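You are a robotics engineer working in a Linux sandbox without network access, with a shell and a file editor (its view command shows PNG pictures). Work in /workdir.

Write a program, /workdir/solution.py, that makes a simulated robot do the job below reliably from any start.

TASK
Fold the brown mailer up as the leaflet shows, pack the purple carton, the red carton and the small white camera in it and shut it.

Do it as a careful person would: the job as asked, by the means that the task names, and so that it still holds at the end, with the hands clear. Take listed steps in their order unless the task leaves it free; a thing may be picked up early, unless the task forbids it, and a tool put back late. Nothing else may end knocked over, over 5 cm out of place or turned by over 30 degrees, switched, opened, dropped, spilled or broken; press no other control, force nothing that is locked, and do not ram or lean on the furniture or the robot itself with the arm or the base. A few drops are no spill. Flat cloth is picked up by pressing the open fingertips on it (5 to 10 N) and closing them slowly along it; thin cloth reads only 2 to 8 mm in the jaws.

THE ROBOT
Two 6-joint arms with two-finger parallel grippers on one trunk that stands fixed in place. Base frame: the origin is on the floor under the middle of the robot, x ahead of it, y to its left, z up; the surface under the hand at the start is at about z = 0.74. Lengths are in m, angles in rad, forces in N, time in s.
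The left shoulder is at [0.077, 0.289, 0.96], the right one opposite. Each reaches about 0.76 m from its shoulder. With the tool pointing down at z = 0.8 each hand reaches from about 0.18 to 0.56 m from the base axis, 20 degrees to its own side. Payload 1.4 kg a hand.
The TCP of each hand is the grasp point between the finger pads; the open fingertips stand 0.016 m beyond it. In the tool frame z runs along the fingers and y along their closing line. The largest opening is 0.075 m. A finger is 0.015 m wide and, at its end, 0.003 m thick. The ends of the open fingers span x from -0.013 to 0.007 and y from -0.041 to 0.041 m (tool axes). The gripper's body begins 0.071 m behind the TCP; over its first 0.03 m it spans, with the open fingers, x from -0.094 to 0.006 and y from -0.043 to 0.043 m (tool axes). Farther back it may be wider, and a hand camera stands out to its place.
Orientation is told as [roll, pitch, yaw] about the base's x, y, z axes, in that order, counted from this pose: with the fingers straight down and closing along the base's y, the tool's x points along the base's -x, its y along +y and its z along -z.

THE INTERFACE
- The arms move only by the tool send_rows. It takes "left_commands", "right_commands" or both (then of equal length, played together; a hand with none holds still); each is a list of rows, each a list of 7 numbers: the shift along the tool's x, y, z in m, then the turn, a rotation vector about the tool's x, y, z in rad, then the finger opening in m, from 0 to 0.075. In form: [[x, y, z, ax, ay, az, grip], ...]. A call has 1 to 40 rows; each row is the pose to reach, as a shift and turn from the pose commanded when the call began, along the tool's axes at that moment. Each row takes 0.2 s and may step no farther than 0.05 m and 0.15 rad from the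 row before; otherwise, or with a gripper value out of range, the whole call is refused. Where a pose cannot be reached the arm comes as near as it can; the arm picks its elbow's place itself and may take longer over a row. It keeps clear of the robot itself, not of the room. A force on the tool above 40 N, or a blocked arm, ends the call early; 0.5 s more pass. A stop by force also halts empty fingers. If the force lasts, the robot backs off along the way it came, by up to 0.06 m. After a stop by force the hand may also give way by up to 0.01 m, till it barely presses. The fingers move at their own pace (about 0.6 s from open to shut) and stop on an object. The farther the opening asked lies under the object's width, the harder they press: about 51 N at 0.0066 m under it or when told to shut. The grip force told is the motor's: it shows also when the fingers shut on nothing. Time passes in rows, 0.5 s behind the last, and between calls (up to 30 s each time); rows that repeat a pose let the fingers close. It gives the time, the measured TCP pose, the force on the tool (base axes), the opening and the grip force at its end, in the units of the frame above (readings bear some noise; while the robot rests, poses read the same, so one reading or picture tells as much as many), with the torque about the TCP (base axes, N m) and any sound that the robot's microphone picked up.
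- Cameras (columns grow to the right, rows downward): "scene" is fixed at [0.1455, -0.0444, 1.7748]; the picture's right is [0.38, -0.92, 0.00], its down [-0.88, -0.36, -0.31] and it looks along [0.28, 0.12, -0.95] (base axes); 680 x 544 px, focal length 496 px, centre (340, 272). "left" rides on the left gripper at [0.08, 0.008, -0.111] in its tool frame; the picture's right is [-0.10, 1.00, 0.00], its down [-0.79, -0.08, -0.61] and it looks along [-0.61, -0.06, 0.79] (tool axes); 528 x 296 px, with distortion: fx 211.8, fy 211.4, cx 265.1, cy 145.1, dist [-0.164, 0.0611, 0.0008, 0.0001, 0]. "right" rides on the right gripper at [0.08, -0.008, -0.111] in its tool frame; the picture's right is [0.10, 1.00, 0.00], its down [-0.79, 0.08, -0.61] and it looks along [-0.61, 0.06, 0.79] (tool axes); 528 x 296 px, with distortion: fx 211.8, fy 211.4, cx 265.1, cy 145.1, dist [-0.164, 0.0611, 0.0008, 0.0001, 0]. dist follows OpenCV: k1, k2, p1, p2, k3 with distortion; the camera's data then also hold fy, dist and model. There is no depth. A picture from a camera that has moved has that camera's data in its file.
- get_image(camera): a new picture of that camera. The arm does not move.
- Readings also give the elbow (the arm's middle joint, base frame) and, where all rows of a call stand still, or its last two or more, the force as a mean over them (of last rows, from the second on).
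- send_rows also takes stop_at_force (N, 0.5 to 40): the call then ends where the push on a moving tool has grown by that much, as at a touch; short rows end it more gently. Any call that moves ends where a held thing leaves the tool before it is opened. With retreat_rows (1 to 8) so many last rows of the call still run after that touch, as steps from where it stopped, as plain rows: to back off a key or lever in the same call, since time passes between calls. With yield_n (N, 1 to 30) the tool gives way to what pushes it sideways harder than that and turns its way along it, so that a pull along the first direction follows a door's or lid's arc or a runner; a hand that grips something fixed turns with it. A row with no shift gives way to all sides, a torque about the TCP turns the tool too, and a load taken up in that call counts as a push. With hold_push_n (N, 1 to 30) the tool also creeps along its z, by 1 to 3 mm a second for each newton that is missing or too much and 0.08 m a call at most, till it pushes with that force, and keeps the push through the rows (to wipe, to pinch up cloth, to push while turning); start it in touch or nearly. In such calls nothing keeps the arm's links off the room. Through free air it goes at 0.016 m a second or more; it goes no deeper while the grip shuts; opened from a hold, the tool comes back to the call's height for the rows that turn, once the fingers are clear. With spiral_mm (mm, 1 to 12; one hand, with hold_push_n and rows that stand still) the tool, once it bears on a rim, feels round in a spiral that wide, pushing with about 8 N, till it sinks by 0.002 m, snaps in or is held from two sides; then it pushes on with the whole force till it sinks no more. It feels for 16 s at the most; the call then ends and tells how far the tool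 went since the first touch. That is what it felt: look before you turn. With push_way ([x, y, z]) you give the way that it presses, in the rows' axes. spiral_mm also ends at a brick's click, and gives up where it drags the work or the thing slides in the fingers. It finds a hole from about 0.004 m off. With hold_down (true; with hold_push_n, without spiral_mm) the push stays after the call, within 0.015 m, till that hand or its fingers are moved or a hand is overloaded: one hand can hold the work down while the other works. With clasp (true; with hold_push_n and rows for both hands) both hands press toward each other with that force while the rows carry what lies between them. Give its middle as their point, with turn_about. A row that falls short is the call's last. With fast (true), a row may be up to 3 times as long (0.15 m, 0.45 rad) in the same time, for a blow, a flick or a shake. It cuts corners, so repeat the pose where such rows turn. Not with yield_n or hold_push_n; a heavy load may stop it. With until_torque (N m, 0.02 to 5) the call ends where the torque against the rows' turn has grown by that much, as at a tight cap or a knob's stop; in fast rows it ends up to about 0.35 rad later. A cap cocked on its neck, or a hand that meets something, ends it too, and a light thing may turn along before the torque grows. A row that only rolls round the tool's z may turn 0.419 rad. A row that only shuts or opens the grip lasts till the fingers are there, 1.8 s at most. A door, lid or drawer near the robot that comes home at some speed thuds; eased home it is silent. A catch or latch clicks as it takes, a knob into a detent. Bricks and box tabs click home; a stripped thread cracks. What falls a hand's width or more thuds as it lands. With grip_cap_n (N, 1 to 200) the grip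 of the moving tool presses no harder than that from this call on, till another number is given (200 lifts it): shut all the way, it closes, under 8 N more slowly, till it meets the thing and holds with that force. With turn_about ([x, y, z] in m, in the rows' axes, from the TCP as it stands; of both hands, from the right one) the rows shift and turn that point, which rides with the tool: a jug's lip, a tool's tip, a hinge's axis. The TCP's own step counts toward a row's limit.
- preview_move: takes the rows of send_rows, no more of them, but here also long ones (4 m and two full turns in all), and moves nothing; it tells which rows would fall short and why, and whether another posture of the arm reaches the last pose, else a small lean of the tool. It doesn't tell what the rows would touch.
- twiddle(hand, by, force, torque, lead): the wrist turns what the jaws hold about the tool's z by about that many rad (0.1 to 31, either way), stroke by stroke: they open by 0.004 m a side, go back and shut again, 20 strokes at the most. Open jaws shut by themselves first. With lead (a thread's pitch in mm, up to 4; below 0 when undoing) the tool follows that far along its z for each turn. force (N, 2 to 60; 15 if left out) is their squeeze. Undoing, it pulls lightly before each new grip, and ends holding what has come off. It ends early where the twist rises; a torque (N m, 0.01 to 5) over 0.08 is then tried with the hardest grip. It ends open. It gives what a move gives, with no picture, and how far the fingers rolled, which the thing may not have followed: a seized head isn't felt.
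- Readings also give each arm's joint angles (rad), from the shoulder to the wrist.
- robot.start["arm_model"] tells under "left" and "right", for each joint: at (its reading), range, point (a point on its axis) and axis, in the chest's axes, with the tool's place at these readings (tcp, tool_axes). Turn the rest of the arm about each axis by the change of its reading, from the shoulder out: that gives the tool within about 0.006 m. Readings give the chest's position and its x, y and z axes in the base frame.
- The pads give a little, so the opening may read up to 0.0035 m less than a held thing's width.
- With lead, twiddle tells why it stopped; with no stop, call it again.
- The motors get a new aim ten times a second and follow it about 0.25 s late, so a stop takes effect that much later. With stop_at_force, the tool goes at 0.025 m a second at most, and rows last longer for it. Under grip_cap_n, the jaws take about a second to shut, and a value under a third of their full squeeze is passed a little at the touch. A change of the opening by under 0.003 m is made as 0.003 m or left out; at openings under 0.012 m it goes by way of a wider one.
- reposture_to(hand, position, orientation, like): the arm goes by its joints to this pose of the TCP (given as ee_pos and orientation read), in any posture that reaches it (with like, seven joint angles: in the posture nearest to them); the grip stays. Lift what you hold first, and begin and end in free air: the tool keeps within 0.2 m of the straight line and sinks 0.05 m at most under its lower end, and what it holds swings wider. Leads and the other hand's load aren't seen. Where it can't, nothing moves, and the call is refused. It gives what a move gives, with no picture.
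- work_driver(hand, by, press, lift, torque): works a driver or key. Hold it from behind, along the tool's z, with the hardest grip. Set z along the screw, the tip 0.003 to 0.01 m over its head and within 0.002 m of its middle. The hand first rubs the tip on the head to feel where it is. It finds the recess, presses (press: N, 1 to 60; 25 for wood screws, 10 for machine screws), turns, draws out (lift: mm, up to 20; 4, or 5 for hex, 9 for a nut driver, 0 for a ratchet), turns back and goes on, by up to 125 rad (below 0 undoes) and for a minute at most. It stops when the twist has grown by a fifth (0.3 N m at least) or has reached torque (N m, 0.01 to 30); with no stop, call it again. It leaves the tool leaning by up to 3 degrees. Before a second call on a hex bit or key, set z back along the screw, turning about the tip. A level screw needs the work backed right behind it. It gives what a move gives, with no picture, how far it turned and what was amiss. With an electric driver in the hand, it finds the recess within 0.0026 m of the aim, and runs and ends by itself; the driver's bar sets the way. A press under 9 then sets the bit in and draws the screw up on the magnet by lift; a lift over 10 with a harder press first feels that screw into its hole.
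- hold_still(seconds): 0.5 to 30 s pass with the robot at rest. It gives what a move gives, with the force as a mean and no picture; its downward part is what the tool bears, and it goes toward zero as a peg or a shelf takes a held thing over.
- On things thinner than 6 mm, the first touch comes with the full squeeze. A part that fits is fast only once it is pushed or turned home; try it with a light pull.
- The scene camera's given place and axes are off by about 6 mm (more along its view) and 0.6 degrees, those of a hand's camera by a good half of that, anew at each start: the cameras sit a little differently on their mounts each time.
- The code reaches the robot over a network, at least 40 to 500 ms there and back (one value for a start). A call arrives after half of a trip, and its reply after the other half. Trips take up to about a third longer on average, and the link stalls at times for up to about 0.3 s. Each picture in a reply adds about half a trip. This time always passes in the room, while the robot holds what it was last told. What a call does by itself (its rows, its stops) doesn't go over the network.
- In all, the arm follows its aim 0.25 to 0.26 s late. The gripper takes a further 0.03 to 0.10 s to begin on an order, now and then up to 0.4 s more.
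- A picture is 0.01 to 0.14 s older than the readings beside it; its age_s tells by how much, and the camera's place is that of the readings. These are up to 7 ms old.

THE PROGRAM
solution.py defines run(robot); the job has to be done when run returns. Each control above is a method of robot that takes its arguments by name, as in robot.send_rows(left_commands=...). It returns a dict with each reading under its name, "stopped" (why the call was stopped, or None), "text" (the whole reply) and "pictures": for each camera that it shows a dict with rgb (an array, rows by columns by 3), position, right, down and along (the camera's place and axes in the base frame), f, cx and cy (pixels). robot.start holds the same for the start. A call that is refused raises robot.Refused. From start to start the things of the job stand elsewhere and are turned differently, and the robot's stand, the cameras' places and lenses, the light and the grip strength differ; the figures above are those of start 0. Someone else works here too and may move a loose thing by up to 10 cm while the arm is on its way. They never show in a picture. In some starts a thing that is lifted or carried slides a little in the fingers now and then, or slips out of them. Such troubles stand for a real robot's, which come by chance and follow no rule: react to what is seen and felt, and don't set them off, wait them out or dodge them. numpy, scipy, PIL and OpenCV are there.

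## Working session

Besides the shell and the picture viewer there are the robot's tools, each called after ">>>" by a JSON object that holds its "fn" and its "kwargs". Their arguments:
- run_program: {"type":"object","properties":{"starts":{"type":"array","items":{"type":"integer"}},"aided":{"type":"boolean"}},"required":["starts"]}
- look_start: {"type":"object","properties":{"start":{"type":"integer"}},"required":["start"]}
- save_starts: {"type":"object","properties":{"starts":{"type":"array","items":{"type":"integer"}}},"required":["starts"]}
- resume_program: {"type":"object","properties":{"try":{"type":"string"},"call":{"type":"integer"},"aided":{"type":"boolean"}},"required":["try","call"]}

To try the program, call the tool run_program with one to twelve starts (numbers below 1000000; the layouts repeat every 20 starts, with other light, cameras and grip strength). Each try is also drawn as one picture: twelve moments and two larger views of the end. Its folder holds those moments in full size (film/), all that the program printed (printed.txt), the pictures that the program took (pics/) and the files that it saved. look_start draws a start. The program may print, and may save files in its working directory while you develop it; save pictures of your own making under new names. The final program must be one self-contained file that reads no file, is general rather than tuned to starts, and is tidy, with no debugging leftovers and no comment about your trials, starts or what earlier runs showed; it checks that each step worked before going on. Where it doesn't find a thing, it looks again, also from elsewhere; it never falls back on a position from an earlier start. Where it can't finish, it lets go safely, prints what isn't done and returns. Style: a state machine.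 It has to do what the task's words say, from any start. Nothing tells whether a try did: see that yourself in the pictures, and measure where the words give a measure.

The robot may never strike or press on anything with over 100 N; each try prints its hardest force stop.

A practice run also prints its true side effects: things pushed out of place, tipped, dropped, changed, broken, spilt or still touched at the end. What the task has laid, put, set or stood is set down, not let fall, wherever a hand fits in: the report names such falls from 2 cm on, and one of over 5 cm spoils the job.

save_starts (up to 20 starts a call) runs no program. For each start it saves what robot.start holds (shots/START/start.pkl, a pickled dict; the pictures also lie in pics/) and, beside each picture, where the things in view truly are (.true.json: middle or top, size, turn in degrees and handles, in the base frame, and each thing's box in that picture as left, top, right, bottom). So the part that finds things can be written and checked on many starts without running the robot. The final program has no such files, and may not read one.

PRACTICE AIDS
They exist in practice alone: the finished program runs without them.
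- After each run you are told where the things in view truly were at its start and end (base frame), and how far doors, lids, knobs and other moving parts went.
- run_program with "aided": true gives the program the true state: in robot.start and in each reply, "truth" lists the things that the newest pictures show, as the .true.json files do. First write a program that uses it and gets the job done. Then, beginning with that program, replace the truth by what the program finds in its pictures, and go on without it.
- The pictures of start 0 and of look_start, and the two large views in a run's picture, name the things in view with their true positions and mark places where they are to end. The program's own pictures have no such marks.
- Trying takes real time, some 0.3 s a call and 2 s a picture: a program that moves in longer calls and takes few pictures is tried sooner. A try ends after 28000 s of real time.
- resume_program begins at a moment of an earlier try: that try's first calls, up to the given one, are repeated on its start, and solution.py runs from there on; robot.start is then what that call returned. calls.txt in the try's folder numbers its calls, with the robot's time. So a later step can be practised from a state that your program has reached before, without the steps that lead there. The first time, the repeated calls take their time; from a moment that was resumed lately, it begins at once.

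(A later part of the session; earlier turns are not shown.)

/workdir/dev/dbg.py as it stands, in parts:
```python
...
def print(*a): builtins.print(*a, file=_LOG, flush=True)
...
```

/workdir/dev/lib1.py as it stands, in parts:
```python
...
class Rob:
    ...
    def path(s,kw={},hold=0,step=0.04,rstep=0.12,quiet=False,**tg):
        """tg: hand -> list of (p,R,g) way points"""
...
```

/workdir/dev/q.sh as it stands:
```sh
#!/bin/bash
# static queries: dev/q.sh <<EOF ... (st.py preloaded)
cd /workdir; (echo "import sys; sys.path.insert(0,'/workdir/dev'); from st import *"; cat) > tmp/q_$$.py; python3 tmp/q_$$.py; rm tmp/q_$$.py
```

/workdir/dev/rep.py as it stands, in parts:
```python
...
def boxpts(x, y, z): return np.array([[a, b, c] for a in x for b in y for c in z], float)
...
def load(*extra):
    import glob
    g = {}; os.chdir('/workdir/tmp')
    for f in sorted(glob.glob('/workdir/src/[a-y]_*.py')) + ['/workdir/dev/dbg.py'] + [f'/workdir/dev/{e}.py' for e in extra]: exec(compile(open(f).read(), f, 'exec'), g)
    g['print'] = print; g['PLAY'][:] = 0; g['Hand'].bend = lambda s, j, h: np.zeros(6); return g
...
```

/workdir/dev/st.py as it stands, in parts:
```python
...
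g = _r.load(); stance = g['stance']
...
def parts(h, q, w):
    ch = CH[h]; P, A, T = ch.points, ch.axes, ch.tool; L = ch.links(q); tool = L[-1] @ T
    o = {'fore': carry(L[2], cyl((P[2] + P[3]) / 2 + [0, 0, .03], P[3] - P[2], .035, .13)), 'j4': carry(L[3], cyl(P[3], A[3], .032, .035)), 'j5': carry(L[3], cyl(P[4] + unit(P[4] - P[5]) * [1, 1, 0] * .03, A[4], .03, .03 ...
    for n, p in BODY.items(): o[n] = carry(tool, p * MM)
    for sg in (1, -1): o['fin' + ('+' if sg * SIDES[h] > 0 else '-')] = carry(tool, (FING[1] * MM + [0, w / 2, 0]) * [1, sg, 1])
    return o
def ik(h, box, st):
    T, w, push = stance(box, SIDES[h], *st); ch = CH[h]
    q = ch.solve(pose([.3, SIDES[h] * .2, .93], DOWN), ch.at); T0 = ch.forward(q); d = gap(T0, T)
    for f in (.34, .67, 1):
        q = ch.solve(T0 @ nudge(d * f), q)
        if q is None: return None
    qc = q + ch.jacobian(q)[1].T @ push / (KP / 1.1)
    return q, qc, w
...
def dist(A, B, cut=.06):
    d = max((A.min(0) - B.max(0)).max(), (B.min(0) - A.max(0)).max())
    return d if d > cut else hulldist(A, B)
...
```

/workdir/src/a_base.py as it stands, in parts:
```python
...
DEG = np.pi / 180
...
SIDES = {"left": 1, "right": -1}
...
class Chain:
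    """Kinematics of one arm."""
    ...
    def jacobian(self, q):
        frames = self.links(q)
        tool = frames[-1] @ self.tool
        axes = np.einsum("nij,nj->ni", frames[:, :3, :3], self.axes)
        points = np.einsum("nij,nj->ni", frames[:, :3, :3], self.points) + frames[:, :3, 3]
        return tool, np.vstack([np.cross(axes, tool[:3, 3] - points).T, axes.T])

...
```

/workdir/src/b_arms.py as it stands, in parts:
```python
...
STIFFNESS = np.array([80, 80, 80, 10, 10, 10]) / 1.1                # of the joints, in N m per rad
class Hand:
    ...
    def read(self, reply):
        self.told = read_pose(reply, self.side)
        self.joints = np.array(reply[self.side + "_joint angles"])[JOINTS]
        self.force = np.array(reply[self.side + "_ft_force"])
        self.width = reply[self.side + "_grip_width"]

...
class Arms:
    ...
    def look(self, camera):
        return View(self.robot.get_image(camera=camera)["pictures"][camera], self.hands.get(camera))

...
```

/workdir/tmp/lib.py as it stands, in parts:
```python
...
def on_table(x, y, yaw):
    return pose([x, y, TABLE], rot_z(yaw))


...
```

```bash
cd /workdir && sed -n '/CK clamp_r/,/CK side_over_r/p' runs/064_start1/out.txt | cut -c1-200 | uniq | head -60; grep -o "row 2: the arm[^)]*)" runs/064_start1/out.txt | sort | uniq -c | head -5
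```

```text
CK clamp_r 197 t=345
    across err [ -5.2   5.5 -10.3] x0.0 w2.8 F2 rFE=89 lBE=76 rBE=88 lW=-2 front=79 box=0.389,0.132,-87.0
    down err [-8.9  6.2 -6.2] x0.0 w2.8 F10 rFE=88 front=81
   ** stopped in row 3 (right hand): the force on the tool passed its limit at 40 N (t {'stopped in row 3 (right hand)': 'the force on the tool passed its limit at 40 N (the readings are from after th
    down err [-8.4  6.  -4.2] x0.0 w3.0 F2 lW=-1 box=0.391,0.132,-86.0
    down err [-8.6  6.7 -2.9] x0.0 w3.0 F16 lBE=75 box=0.39,0.132,-86.0
    hard err [-9.2  6.7 -3.8] x0.0 w2.2 F16 
  see left {'front': 87, 'back': 92, 'left front ear': 92, 'left back ear': 99} front=87 lBE=99 box=0.391,0.132,-86.0
CK side_up_l 212 t=373
    25.3 err [-5.6 -2.8 -1.2] x-0.0 w50.2 F-1 linner=19 top=2 louter=4 box=0.392,0.132,-86.0
    51.9 err [-3.9 -3.  -1.4] x-0.2 w40.2 F-0 linner=29 top=8 louter=15
    78.4 err [-3.5 -2.8  0.3] x-0.7 w30.0 F-1 louter=40
    105.0 err [-3.1 -0.5 -1. ] x-0.8 w23.2 F-0 linner=31 top=9 louter=63
   lifted linner=17 top=1 louter=27
CK side_over_l 221 t=388
    5.0 err [-5.5 -3.9 -0.2] x-0.5 w24.0 F8 top=15 linner=36 louter=90 lFE=93 lW=-4
    6.0 err [-5.5 -2.5  0.9] x-0.6 w24.0 F7 top=28 linner=38 lFE=94
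    7.0 err [-5.7 -0.   0.1] x-0.6 w24.4 F12 top=52 linner=39 lW=-2
    8.0 err [-10.5  -0.9  -3.9] x-1.2 w49.6 F1 top=60 linner=40 lFE=95
    9.0 err [-12.5  -1.2  -4.2] x-1.9 w49.8 F5 top=61 linner=59
    10.0 err [-10.7   1.3  -4.2] x-2.0 w44.2 F3 linner=76 lFE=96 top=62 box=0.392,0.132,-87.0
    11.0 err [-10.6   2.7  -6.6] x-1.9 w31.0 F1 linner=95 louter=89 lFE=90 rFE=89 top=64 lBE=92 back=91 box=0.393,0.132,-87.0
    12.0 err [-12.7   0.7  -6.8] x-1.8 w14.4 F5 louter=90 linner=109 lBE=90 top=66
   rolled* 
    pressed err [-16.9   0.9  -7.4] x0.0 w14.6 F30 linner=104 top=71
    swept err [-16.2   2.8  -9.5] x0.0 w11.0 F29 linner=97 top=82 rBE=89 box=0.394,0.132,-87.0
   ** left hand out of reach, approached as far as the arm can: row 2 (row 2: the arm  {'left hand out of reach, approached as far as the arm can': "row 2 (row 2: the arm would meet the robot's body; 
    home err [-17.2   2.3 -10.5] x0.0 w13.6 F29 linner=94 top=86
   ** left hand out of reach, approached as far as the arm can: row 2 (row 2: the arm  {'left hand out of reach, approached as far as the arm can': "row 2 (row 2: the arm would meet the robot's body; 
  see right {} linner=90 top=90 front=88 box=0.393,0.131,-88.0
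CK side_up_r 239 t=418
   ** left hand out of reach, approached as far as the arm can: row 2 (row 2: the arm  {'left hand out of reach, approached as far as the arm can': "row 2 (row 2: the arm would meet the robot's body; 
    25.3 err [ -1.3  14.3 -21.9] x2.2 w60.0 F0 box=0.394,0.132,-88.0
   ** left hand out of reach, approached as far as the arm can: row 2 (row 2: the arm  {'left hand out of reach, approached as far as the arm can': "row 2 (row 2: the arm would meet the robot's body; 
    51.9 err [  0.6  20.  -42.8] x4.5 w49.2 F-0 rinner=20 top=3 router=2
   ** left hand out of reach, approached as far as the arm can: row 2 (row 2: the arm  {'left hand out of reach, approached as far as the arm can': "row 2 (row 2: the arm would meet the robot's body; 
    78.4 err [  3.   30.4 -47.7] x5.0 w39.2 F-0 rinner=39 top=13 router=9
   ** left hand out of reach, approached as far as the arm can: row 2 (row 2: the arm  {'left hand out of reach, approached as far as the arm can': "row 2 (row 2: the arm would meet the robot's body; 
    105.0 err [  2.7  36.3 -28.4] x5.0 w28.4 F-0 rinner=45 top=14 router=35
   ** left hand out of reach, approached as far as the arm can: row 2 (row 2: the arm  {'left hand out of reach, approached as far as the arm can': "row 2 (row 2: the arm would meet the robot's body; 
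   lifted top=91 rinner=20 box=0.395,0.132,-87.0
CK side_over_r 248 t=431
      1 row 2: the arm  {'left hand out of reach, approached as far as the arm can': "row 2 (row 2: the arm would meet the robot's body; short by 0.003 m and 0.017 rad)
      3 row 2: the arm  {'left hand out of reach, approached as far as the arm can': "row 2 (row 2: the arm would meet the robot's body; short by 0.006 m and 0.017 rad)
      2 row 2: the arm  {'left hand out of reach, approached as far as the arm can': "row 2 (row 2: the arm would meet the robot's body; short by 0.007 m and 0.035 rad)
      2 row 2: the arm  {'left hand out of reach, approached as far as the arm can': "row 2 (row 2: the arm would meet the robot's body; short by 0.008 m and 0.035 rad)
      4 row 2: the arm  {'left hand out of reach, approached as far as the arm can': "row 2 (row 2: the arm would meet the robot's body; short by 0.009 m and 0.035 rad)
```

```bash
cd /workdir && sed -n 1,60p runs/064_start12/out.txt | cut -c1-170 | paste -sd' ' | sed 's/  */ /g; s/\. sight //g' | cut -c1-1800; sed -n 20,48p dev/rep.py | cut -c1-330
```

```text
CK locate_ 0 t=0 left 207 right 193 left 156 right 155 . free 277.0 307.0 box [0.2824 0.0295] -12.061220210079474 true [0.276, 0.034, 0.741] -11.0 place [0.4045 0.0145] -12.999999999999998 CK square_ 8 t=7 left 149 right 160 CK survey_ 20 t=24 left 168 right 185 left 155 right 175 left 165 right 226 left 100 right 132 left 167 right 176 left 238 right 229 . misfit 2.7 off 38.2 CK square_1 38 t=44 left 139 right 142 CK survey_1 48 t=58 left 173 right 208 left 154 right 190 left 93 right 229 left 109 right 119 left 165 right 193 left 221 right 222 . misfit 22.0 off 14.7 CK survey_2 66 t=79 left 179 right 193 left 166 right 184 left 100 right 228 left 110 right 130 left 169 right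 180 left 212 right 235 . misfit 18.3 off 14.5 CK survey_3 84 t=101 left 185 right 188 left 161 right 184
    c = A.mean(0); M = np.zeros((5, len(A) + len(B))); M[:3, :len(A)] = (A - c).T; M[:3, len(A):] = (c - B).T; M[3, :len(A)] = 10; M[4, len(A):] = 10
    return nnls(M, np.array([0, 0, 0, 10., 10]), maxiter=500)[1]
class Refused(Exception): pass
class Rep:
    Refused = Refused
    def __init__(s, box=(.35, .03, 0), angles={}, k=1.4, mu=.45, muc=.4, items=None, earbase=True, yt=-.358, xt=.353):
        s.my = {}; s.meshes = {}; s.col = {}; s.ch = {h: Chain(ST['arm_model'][h], np.array([0, 0, .96])) for h in SIDES}
        def geom(name, pts, col, extra=''):
            s.meshes[name] = np.array(pts); s.col[name] = col; return f'<geom name="{name}" type="mesh" mesh="{name}" {extra}/>'
        def panel(n):
            par, pt, ax, o = PANELS[n]; o = o.copy(); c = o.mean(0)
            if n == 'front': o = o[[0, 1, 2, -1]]
            if par: o[:2] += np.cross(ax, [0, 0, 1])[:2] * -.0004
            L = np.linalg.norm(o[1] - o[0]); kk = k * L; s.my[n] = k * L
            j = '<freejoint name="box"/>' if not par else f'<joint name="{n}" pos="{S(pt)}" axis="{S(ax)}" stiffness="{kk}" frictionloss="{kk * .1}" damping="{kk * .02}" armature="1e-4" range="-2.0 {2.44 if n in ("front", "back") else 3.1}" solreffriction=".004 1" solimpfriction=".999 .9999 .001"/>'
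            g = geom(n, [[*p, z] for p in o for z in (0, CARD * MM)], (110, 160, 205), f'density="190" friction="{muc}" contype="2" conaffinity="7"')
            return f'<body name="{n}">{j}{g}' + ''.join(panel(m) for m in PANELS if PANELS[m][0] == n) + '</body>'
        def arm(h):
            ch = s.ch[h]; x = ''; T = ch.tool; P = ch.points; A = ch.axes; rob = 'contype="4" conaffinity="7" mass="0" friction=".65" priority="2"'; c = h[0].upper()
            for i, m in enumerate((.5, 1.2, 1., .45, .4, .7)):
                com = (P[i] + P[i + 1]) / 2 if i < 5 else carry(T, [-.03, 0, -.1])
                x += f'<body name="{h}{i}" gravcomp="1"><inertial pos="{S(com)}" mass="{m}" diaginertia="{S([m * .002] * 3)}"/><joint name="{h}{i}" pos="{S(P[i])}" axis="{S(A[i])}" armature="{.03 if i < 3 else .004}" frictionloss="{KP[i] * FR[i]}" solreffriction=".004 1" solimpfriction=".999 .9999 .001"/>'
                if i == 2: x += geom(c + 'fore', cyl((P[2] + P[3]) / 2 + [0, 0, .03], P[3] - P[2], .035, .13), (230, 230, 230), rob)
                if i == 3: x += geom(c + 'j4', cyl(P[3], A[3], .032, .035), (90, 90, 90), rob) + geom(c + 'j5', cyl(P[4] + unit(P[4] - P[5]) * [1, 1, 0] * .03, A[4], .03, .03), (90, 90, 90), rob)
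            for n, p in BODY.items(): x += geom(c + n, carry(T, p * MM), (70, 70, 70), rob)
            for sg in (1, -1):
                x += f'<body name="{h}f{sg}" gravcomp="1"><inertial pos="{S(T[:3, 3])}" mass=".05" diaginertia="1e-5 1e-5 1e-5"/><joint name="{h}f{sg}" type="slide" axis="{S(T[:3, 1] * sg)}" range="0 .0375" armature=".3" damping="60"/>'
                x += ''.join(geom(f'{c}{"tip" if i == 0 else "fin"}{"+" if sg * SIDES[h] > 0 else "-"}', carry(T, p * [1, sg, 1] * MM), (60, 60, 60) if i else (40, 40, 120), rob) for i, p in enumerate(FING)) + '</body>'
            return x + '</body>' * 6
```

```bash
cd /workdir && sed -n 8,19p dev/rep.py | cut -c1-300; dev/q.sh <<'EOF'
Way=g['Way']
def pressing(force, opening, lead=0, ahead=42,u=24): return Way((u, 104.8 - opening / 2, 22), (ahead, lead, 0), opening, 0, (0, 0, -force), twist=(0, -62 * force, 0))
sh=boxpts((-.075, .17), (-.44, .44), (.8, .855))
for x,y,yaw in ((.393,.132,3),(.393,.132,0),(.398,.002,0),(.41,.132,0),(.385,.06,0),(.385,-.055,0)):
  for h in ('left','right'):
    o=[]
    for f in (0,17,21,30):
        q,qc,w=ik(h,on_table(x,y,yaw*DEG),pressing(f,12)); P=parts(h,qc,w)
        d,n=min((dist(A,sh,1)*1000,n) for n,A in P.items()); o.append(f'{f}:{n} {d:.0f} dq{np.round((qc-q)/DEG)[1:4]}')
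    print(x,y,yaw,h,*o)
EOF
```

```text
KP = np.array([80, 80, 80, 10, 10, 10.]); FR = np.array([0.005, 0.014, 0.010, 0.008, 0.008, 0.009])
def S(a): return ' '.join('%.5f' % x for x in np.ravel(a))
def quat(R): return Rotation.from_matrix(R).as_quat()[[3, 0, 1, 2]]
def boxpts(x, y, z): return np.array([[a, b, c] for a in x for b in y for c in z], float)
def cyl(c, ax, r, h):
    ax = unit(ax); a = unit(np.cross(ax, [.3, .5, .8])); b = np.cross(ax, a)
    return np.array([np.array(c) + s * h * ax + r * (np.cos(t) * a + np.sin(t) * b) for s in (1, -1) for t in np.arange(10) * np.pi / 5])
def fsec(z, x0): t = 3 + (16 - z) * 22 / 84; return [(6.5 if z < 10 else 5.5, 0, z), (6.5 if z < 10 else 5.5, t, z), (x0, 0, z), (x0, min(t, 3 + (16 - z) * .12), z)]
FING = [np.array(fsec(16, -5) + fsec(0, -12)), np.array(fsec(0, -12) + fsec(-8, -27) + fsec(-38, -55) + fsec(-58, -94) + fsec(-68, -94))]
BODY = {'rail': boxpts((-94, 6), (-43, 43), (-85, -70)), 'cyl': cyl((-44, 0, -141), (0, 0, 1), 31, 56), 'cam': boxpts((72, 102), (-20, 20), (-136, -106)), 'brk': boxpts((-14, 80), (-12, 12), (-140, -125))}
from scipy.optimize import nnls
def hulldist(A, B):
0.393 0.132 3 left 0:cam 63 dq[0. 0. 0.] 17:cam 14 dq[4. 3. 8.] 21:cam 3 dq[ 5.  3. 10.] 30:brk 0 dq[ 7.  4. 14.]
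0.393 0.132 3 right 0:cam 74 dq[0. 0. 0.] 17:cam 44 dq[6. 3. 6.] 21:cam 40 dq[7. 4. 8.] 30:cam 36 dq[10.  6. 11.]
0.393 0.132 0 left 0:cam 69 dq[0. 0. 0.] 17:cam 19 dq[4. 3. 8.] 21:cam 7 dq[ 5.  3. 10.] 30:cam 0 dq[ 7.  4. 14.]
0.393 0.132 0 right 0:cam 69 dq[0. 0. 0.] 17:cam 40 dq[6. 3. 6.] 21:cam 37 dq[7. 4. 7.] 30:brk 36 dq[10.  6. 10.]
0.398 0.002 0 left 0:cam 74 dq[0. 0. 0.] 17:cam 31 dq[5. 3. 7.] 21:cam 21 dq[6. 4. 9.] 30:cam 4 dq[ 8.  5. 12.]
0.398 0.002 0 right 0:cam 74 dq[0. 0. 0.] 17:cam 31 dq[5. 3. 7.] 21:cam 22 dq[6. 4. 9.] 30:cam 5 dq[ 8.  5. 12.]
0.41 0.132 0 left 0:cam 86 dq[0. 0. 0.] 17:cam 34 dq[4. 3. 8.] 21:cam 23 dq[ 5.  3. 10.] 30:cam 0 dq[ 7.  5. 14.]
0.41 0.132 0 right 0:cam 86 dq[0. 0. 0.] 17:cam 54 dq[6. 3. 6.] 21:cam 49 dq[7. 4. 7.] 30:cam 43 dq[10.  6. 10.]
0.385 0.06 0 left 0:cam 61 dq[0. 0. 0.] 17:cam 15 dq[4. 3. 7.] 21:cam 4 dq[5. 3. 9.] 30:cam 0 dq[ 7.  5. 13.]
0.385 0.06 0 right 0:cam 61 dq[0. 0. 0.] 17:cam 25 dq[5. 3. 6.] 21:cam 19 dq[6. 4. 8.] 30:cam 13 dq[ 9.  5. 11.]
0.385 -0.055 0 left 0:cam 61 dq[0. 0. 0.] 17:cam 24 dq[5. 3. 6.] 21:cam 18 dq[6. 4. 8.] 30:cam 11 dq[ 9.  5. 11.]
0.385 -0.055 0 right 0:cam 61 dq[0. 0. 0.] 17:cam 15 dq[4. 3. 7.] 21:cam 5 dq[5. 3. 9.] 30:cam 0 dq[ 7.  5. 13.]
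```

```bash
cd /workdir && grep -m2 "out of reach" runs/064_start1/out.txt | cut -c90-700; grep -m1 "passed its limit" runs/064_start1/out.txt | cut -c90-900; ls runs/064_start1 | grep -v ck_; sed -n 233,238p runs/064_start1/calls.txt | cut -c1-400
```

```text
left hand out of reach, approached as far as the arm can': "row 2 (row 2: the arm would meet the robot's body; short by 0.016 m and 0.052 rad)"}
left hand out of reach, approached as far as the arm can': "row 2 (row 2: the arm would meet the robot's body; short by 0.008 m and 0.035 rad)"}
stopped in row 3 (right hand)': 'the force on the tool passed its limit at 40 N (the readings are from after the stop); the commanded pose is now the measured one'}
calls.txt
film
film.png
looks.pkl
out.txt
pics
printed.txt
solution.py
233 411.0 s send_rows
234 412.2 s send_rows
235 413.3 s send_rows
236 414.2 s send_rows
237 416.4 s send_rows
238 418.1 s send_rows
```

```bash
cd /workdir && cat > dev/sag.py <<'EOF'
import sys,glob,pickle,numpy as np
sys.path.insert(0,'/workdir/dev')
g={}
for f in sorted(glob.glob('/workdir/src/[a-y]_*.py')): exec(compile(open(f).read(),f,'exec'),g)
globals().update(g); np.set_printoptions(precision=1,suppress=True,linewidth=200)
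for d in sys.argv[1:]:
    model,looks=pickle.load(open(d+'/looks.pkl','rb'))
    for side in SIDES:
        ch=Chain(model[side],np.array([0,0,.96])); X=[];Y=[];seen=set()
        for l in looks:
            h=l['hands'][side]
            if l['cam']!=side or np.any(h['push']) or tuple(h['aim']) in seen: continue
            seen.add(tuple(h['aim'])); T,J=ch.jacobian(h['joints']); lever=T[:3,:3]@[-.03,0,-.1]; F=np.array([0,0,-1.])
            X.append((h['heading'],J.T@np.r_[F,np.cross(lever,F)]/STIFFNESS)); Y.append(h['joints']-h['aim'])
        X=np.array(X);Y=np.array(Y); o=[]
        for j in range(6):
            A=X[:,:,j] if j in (1,2,3) else X[:,:1,j]; c=np.linalg.lstsq(A,Y[:,j],rcond=None)[0]; o.append('j%d fr%.1f%s sd%.1f>%.1f'%(j+1,c[0]*1000,' m%.1f'%c[1] if len(c)>1 else '',np.sqrt((Y[:,j]**2).mean())*1000,(Y[:,j]-A@c).std()*1000))
        print(d[-7:],side[0],len(Y),' | '.join(o))
EOF
python3 dev/sag.py runs/064_start{1,12,15}
```

```text
_start1 l 18 j1 fr0.5 sd2.4>2.0 | j2 fr3.5 m0.2 sd5.9>4.7 | j3 fr0.3 m0.2 sd5.0>5.0 | j4 fr1.5 m0.3 sd4.4>4.1 | j5 fr0.3 sd2.0>2.0 | j6 fr3.4 sd4.9>3.3
_start1 r 21 j1 fr-0.4 sd2.7>2.7 | j2 fr1.1 m0.3 sd5.7>5.2 | j3 fr-0.2 m0.4 sd5.6>5.4 | j4 fr1.2 m0.4 sd4.7>4.4 | j5 fr-0.8 sd8.3>8.0 | j6 fr1.3 sd3.8>2.9
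start12 l 29 j1 fr-0.2 sd1.3>1.3 | j2 fr0.4 m0.1 sd3.6>3.5 | j3 fr0.3 m0.7 sd4.9>4.4 | j4 fr-0.1 m-1.0 sd4.3>3.9 | j5 fr0.5 sd3.4>3.0 | j6 fr0.6 sd3.0>2.9
start12 r 29 j1 fr-0.7 sd2.0>1.7 | j2 fr1.0 m-0.3 sd3.0>2.4 | j3 fr-1.8 m0.7 sd4.9>3.7 | j4 fr-1.4 m0.1 sd3.9>3.6 | j5 fr-0.6 sd3.3>3.1 | j6 fr2.0 sd3.4>2.7
start15 l 23 j1 fr0.6 sd3.6>3.5 | j2 fr3.4 m-0.7 sd6.7>5.4 | j3 fr1.3 m1.4 sd8.1>6.8 | j4 fr2.1 m0.9 sd5.5>3.9 | j5 fr-0.1 sd2.4>2.3 | j6 fr2.8 sd5.5>4.7
start15 r 28 j1 fr-0.8 sd3.2>3.0 | j2 fr0.1 m-0.2 sd5.4>5.3 | j3 fr-4.4 m0.8 sd8.3>6.6 | j4 fr0.9 m0.2 sd5.7>5.6 | j5 fr-0.2 sd3.1>3.0 | j6 fr2.5 sd4.6>3.8
```

```bash
cd /workdir && python3 - <<'EOF'
import pickle,numpy as np
m,L=pickle.load(open('runs/064_start12/looks.pkl','rb'))
last=None
for l in L:
    t=l['truth']; b=t['brown mailer']; s=(l['state'],tuple(b['centre']),b['yaw'])
    if s!=last: print(l['n'],l['state'],b['centre'],b['yaw']+90,'belief',None if l['box'] is None else (l['box'][:2,3].round(3),round(np.degrees(np.arctan2(l['box'][1,0],l['box'][0,0])),1)),[(k[:6],t[k]['centre'][:2]) for k in ('purple carton','red carton','small white camera') if k in t])
    last=s
EOF
ls runs/064_start12/film; python3 - <<'EOF'
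import cv2,glob,numpy as np
fs=sorted(glob.glob('/workdir/runs/064_start12/film/*.png')); im=[cv2.imread(f) for f in (fs[0],fs[-1])]; print(im[0].shape)
cv2.imwrite('/workdir/tmp/a.png',np.hstack(im))
EOF
```

```text
4 locate [0.276, 0.034, 0.741] -11.0 belief None [('purple', [0.47, -0.195]), ('red ca', [0.577, -0.168]), ('small ', [0.454, 0.241])]
10 square [0.276, 0.034, 0.741] -11.0 belief (array([0.282, 0.03 ]), np.float64(-12.1)) [('purple', [0.47, -0.195]), ('red ca', [0.577, -0.168]), ('small ', [0.454, 0.241])]
22 survey [0.367, 0.026, 0.742] -12.0 belief (array([0.403, 0.014]), np.float64(-11.9)) [('purple', [0.47, -0.197]), ('red ca', [0.595, -0.177]), ('small ', [0.5, 0.235])]
40 square [0.367, 0.026, 0.742] -12.0 belief (array([0.368, 0.016]), np.float64(-13.6)) [('purple', [0.47, -0.197]), ('red ca', [0.595, -0.177]), ('small ', [0.5, 0.235])]
50 survey [0.392, 0.028, 0.742] -12.0 belief (array([0.404, 0.014]), np.float64(-13.0)) [('purple', [0.47, -0.197]), ('red ca', [0.613, -0.184]), ('small ', [0.526, 0.232])]
104 square [0.392, 0.028, 0.742] -12.0 belief (array([0.393, 0.018]), np.float64(-14.1)) [('purple', [0.47, -0.197]), ('red ca', [0.613, -0.184]), ('small ', [0.526, 0.232])]
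00_0s.png
01_11s.png
02_22s.png
03_37s.png
04_48s.png
05_60s.png
06_72s.png
07_82s.png
08_94s.png
09_108s.png
10_124s.png
11_135s.png
(400, 640, 3)
```

View /workdir/tmp/a.png

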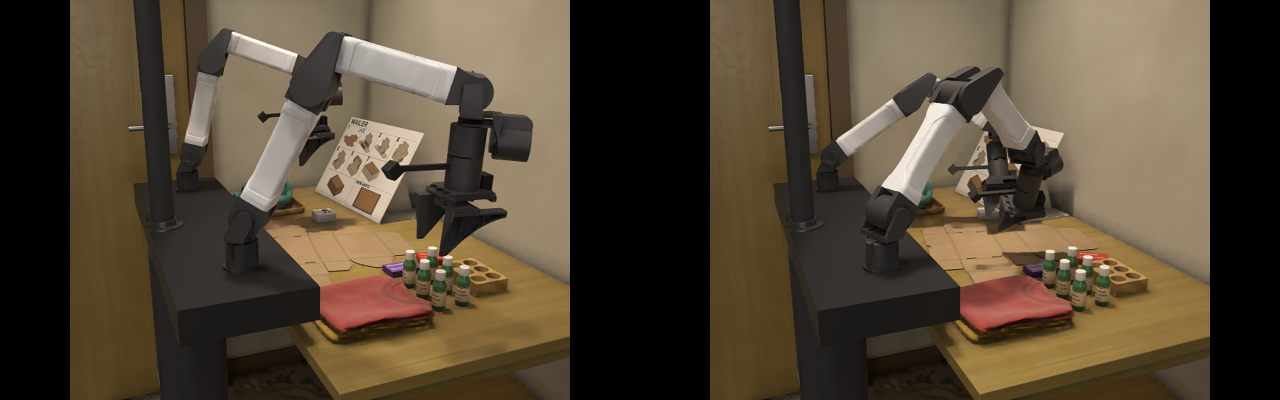

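```bash
cd /workdir
python3 - <<'EOF'
import pickle,numpy as np,cv2
m,L=pickle.load(open('runs/064_start1/looks.pkl','rb'))
print([(l['n'],l['cam'][0],l['tag'],l['state']) for l in L if l['tag']!='sight'])
import glob
print([f.split('/')[-1] for f in sorted(glob.glob('runs/064_start1/pics/*.png'))][18:30])
EOF
```

```text
[(60, 'r', 'A', 'crease_side'), (85, 'r', 'A', 'front_wall'), (87, 'r', 'C', 'front_wall'), (95, 'r', 'A', 'front_ear'), (97, 'r', 'C', 'front_ear'), (100, 'r', 'find', 'make_room'), (102, 'r', 'find', 'make_room'), (120, 'r', 'A', 'back_ear'), (122, 'r', 'B', 'back_ear'), (129, 'l', 'A', 'change_hands'), (144, 'l', 'A', 'crease_side'), (151, 'l', 'A', 'front_ear'), (153, 'l', 'C', 'front_ear'), (157, 'l', 'find', 'make_room'), (175, 'l', 'A', 'back_ear'), (177, 'l', 'B', 'back_ear'), (194, 'r', 'A', 'back_wall'), (196, 'r', 'C', 'back_wall'), (209, 'l', 'A', 'clamp'), (211, 'l', 'C', 'clamp'), (239, 'r', 'A', 'side_over')]
['045_right.png', '048_left.png', '049_right.png', '073_right.png', '106_right.png', '108_right.png', '118_right.png', '120_right.png', '124_right.png', '126_right.png', '147_right.png', '149_right.png']
```

```bash
cd /workdir && ls runs/064_start1/pics/*.png | wc -l && python3 - <<'EOF'
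import pickle,numpy as np,cv2,glob
m,L=pickle.load(open('runs/064_start1/looks.pkl','rb')); fs=[f for f in sorted(glob.glob('runs/064_start1/pics/*.png')) if not f.split('/')[-1].startswith('000')]
print(len(L),len(fs),all(l['cam'] in f for l,f in zip(L,fs)))
ims=[]
for l,f in zip(L,fs):
    if l['n'] in (60,85,87,95,97,120,122,157,194,196,209,211):
        im=cv2.imread(f); cv2.putText(im,f"{l['state']} {l['tag']}",(4,14),0,.5,(0,255,255),1); ims.append(im)
cv2.imwrite('tmp/a.png',np.vstack([np.hstack(ims[i:i+3]) for i in range(0,12,3)]))
EOF
```

```text
42
39 39 True
```

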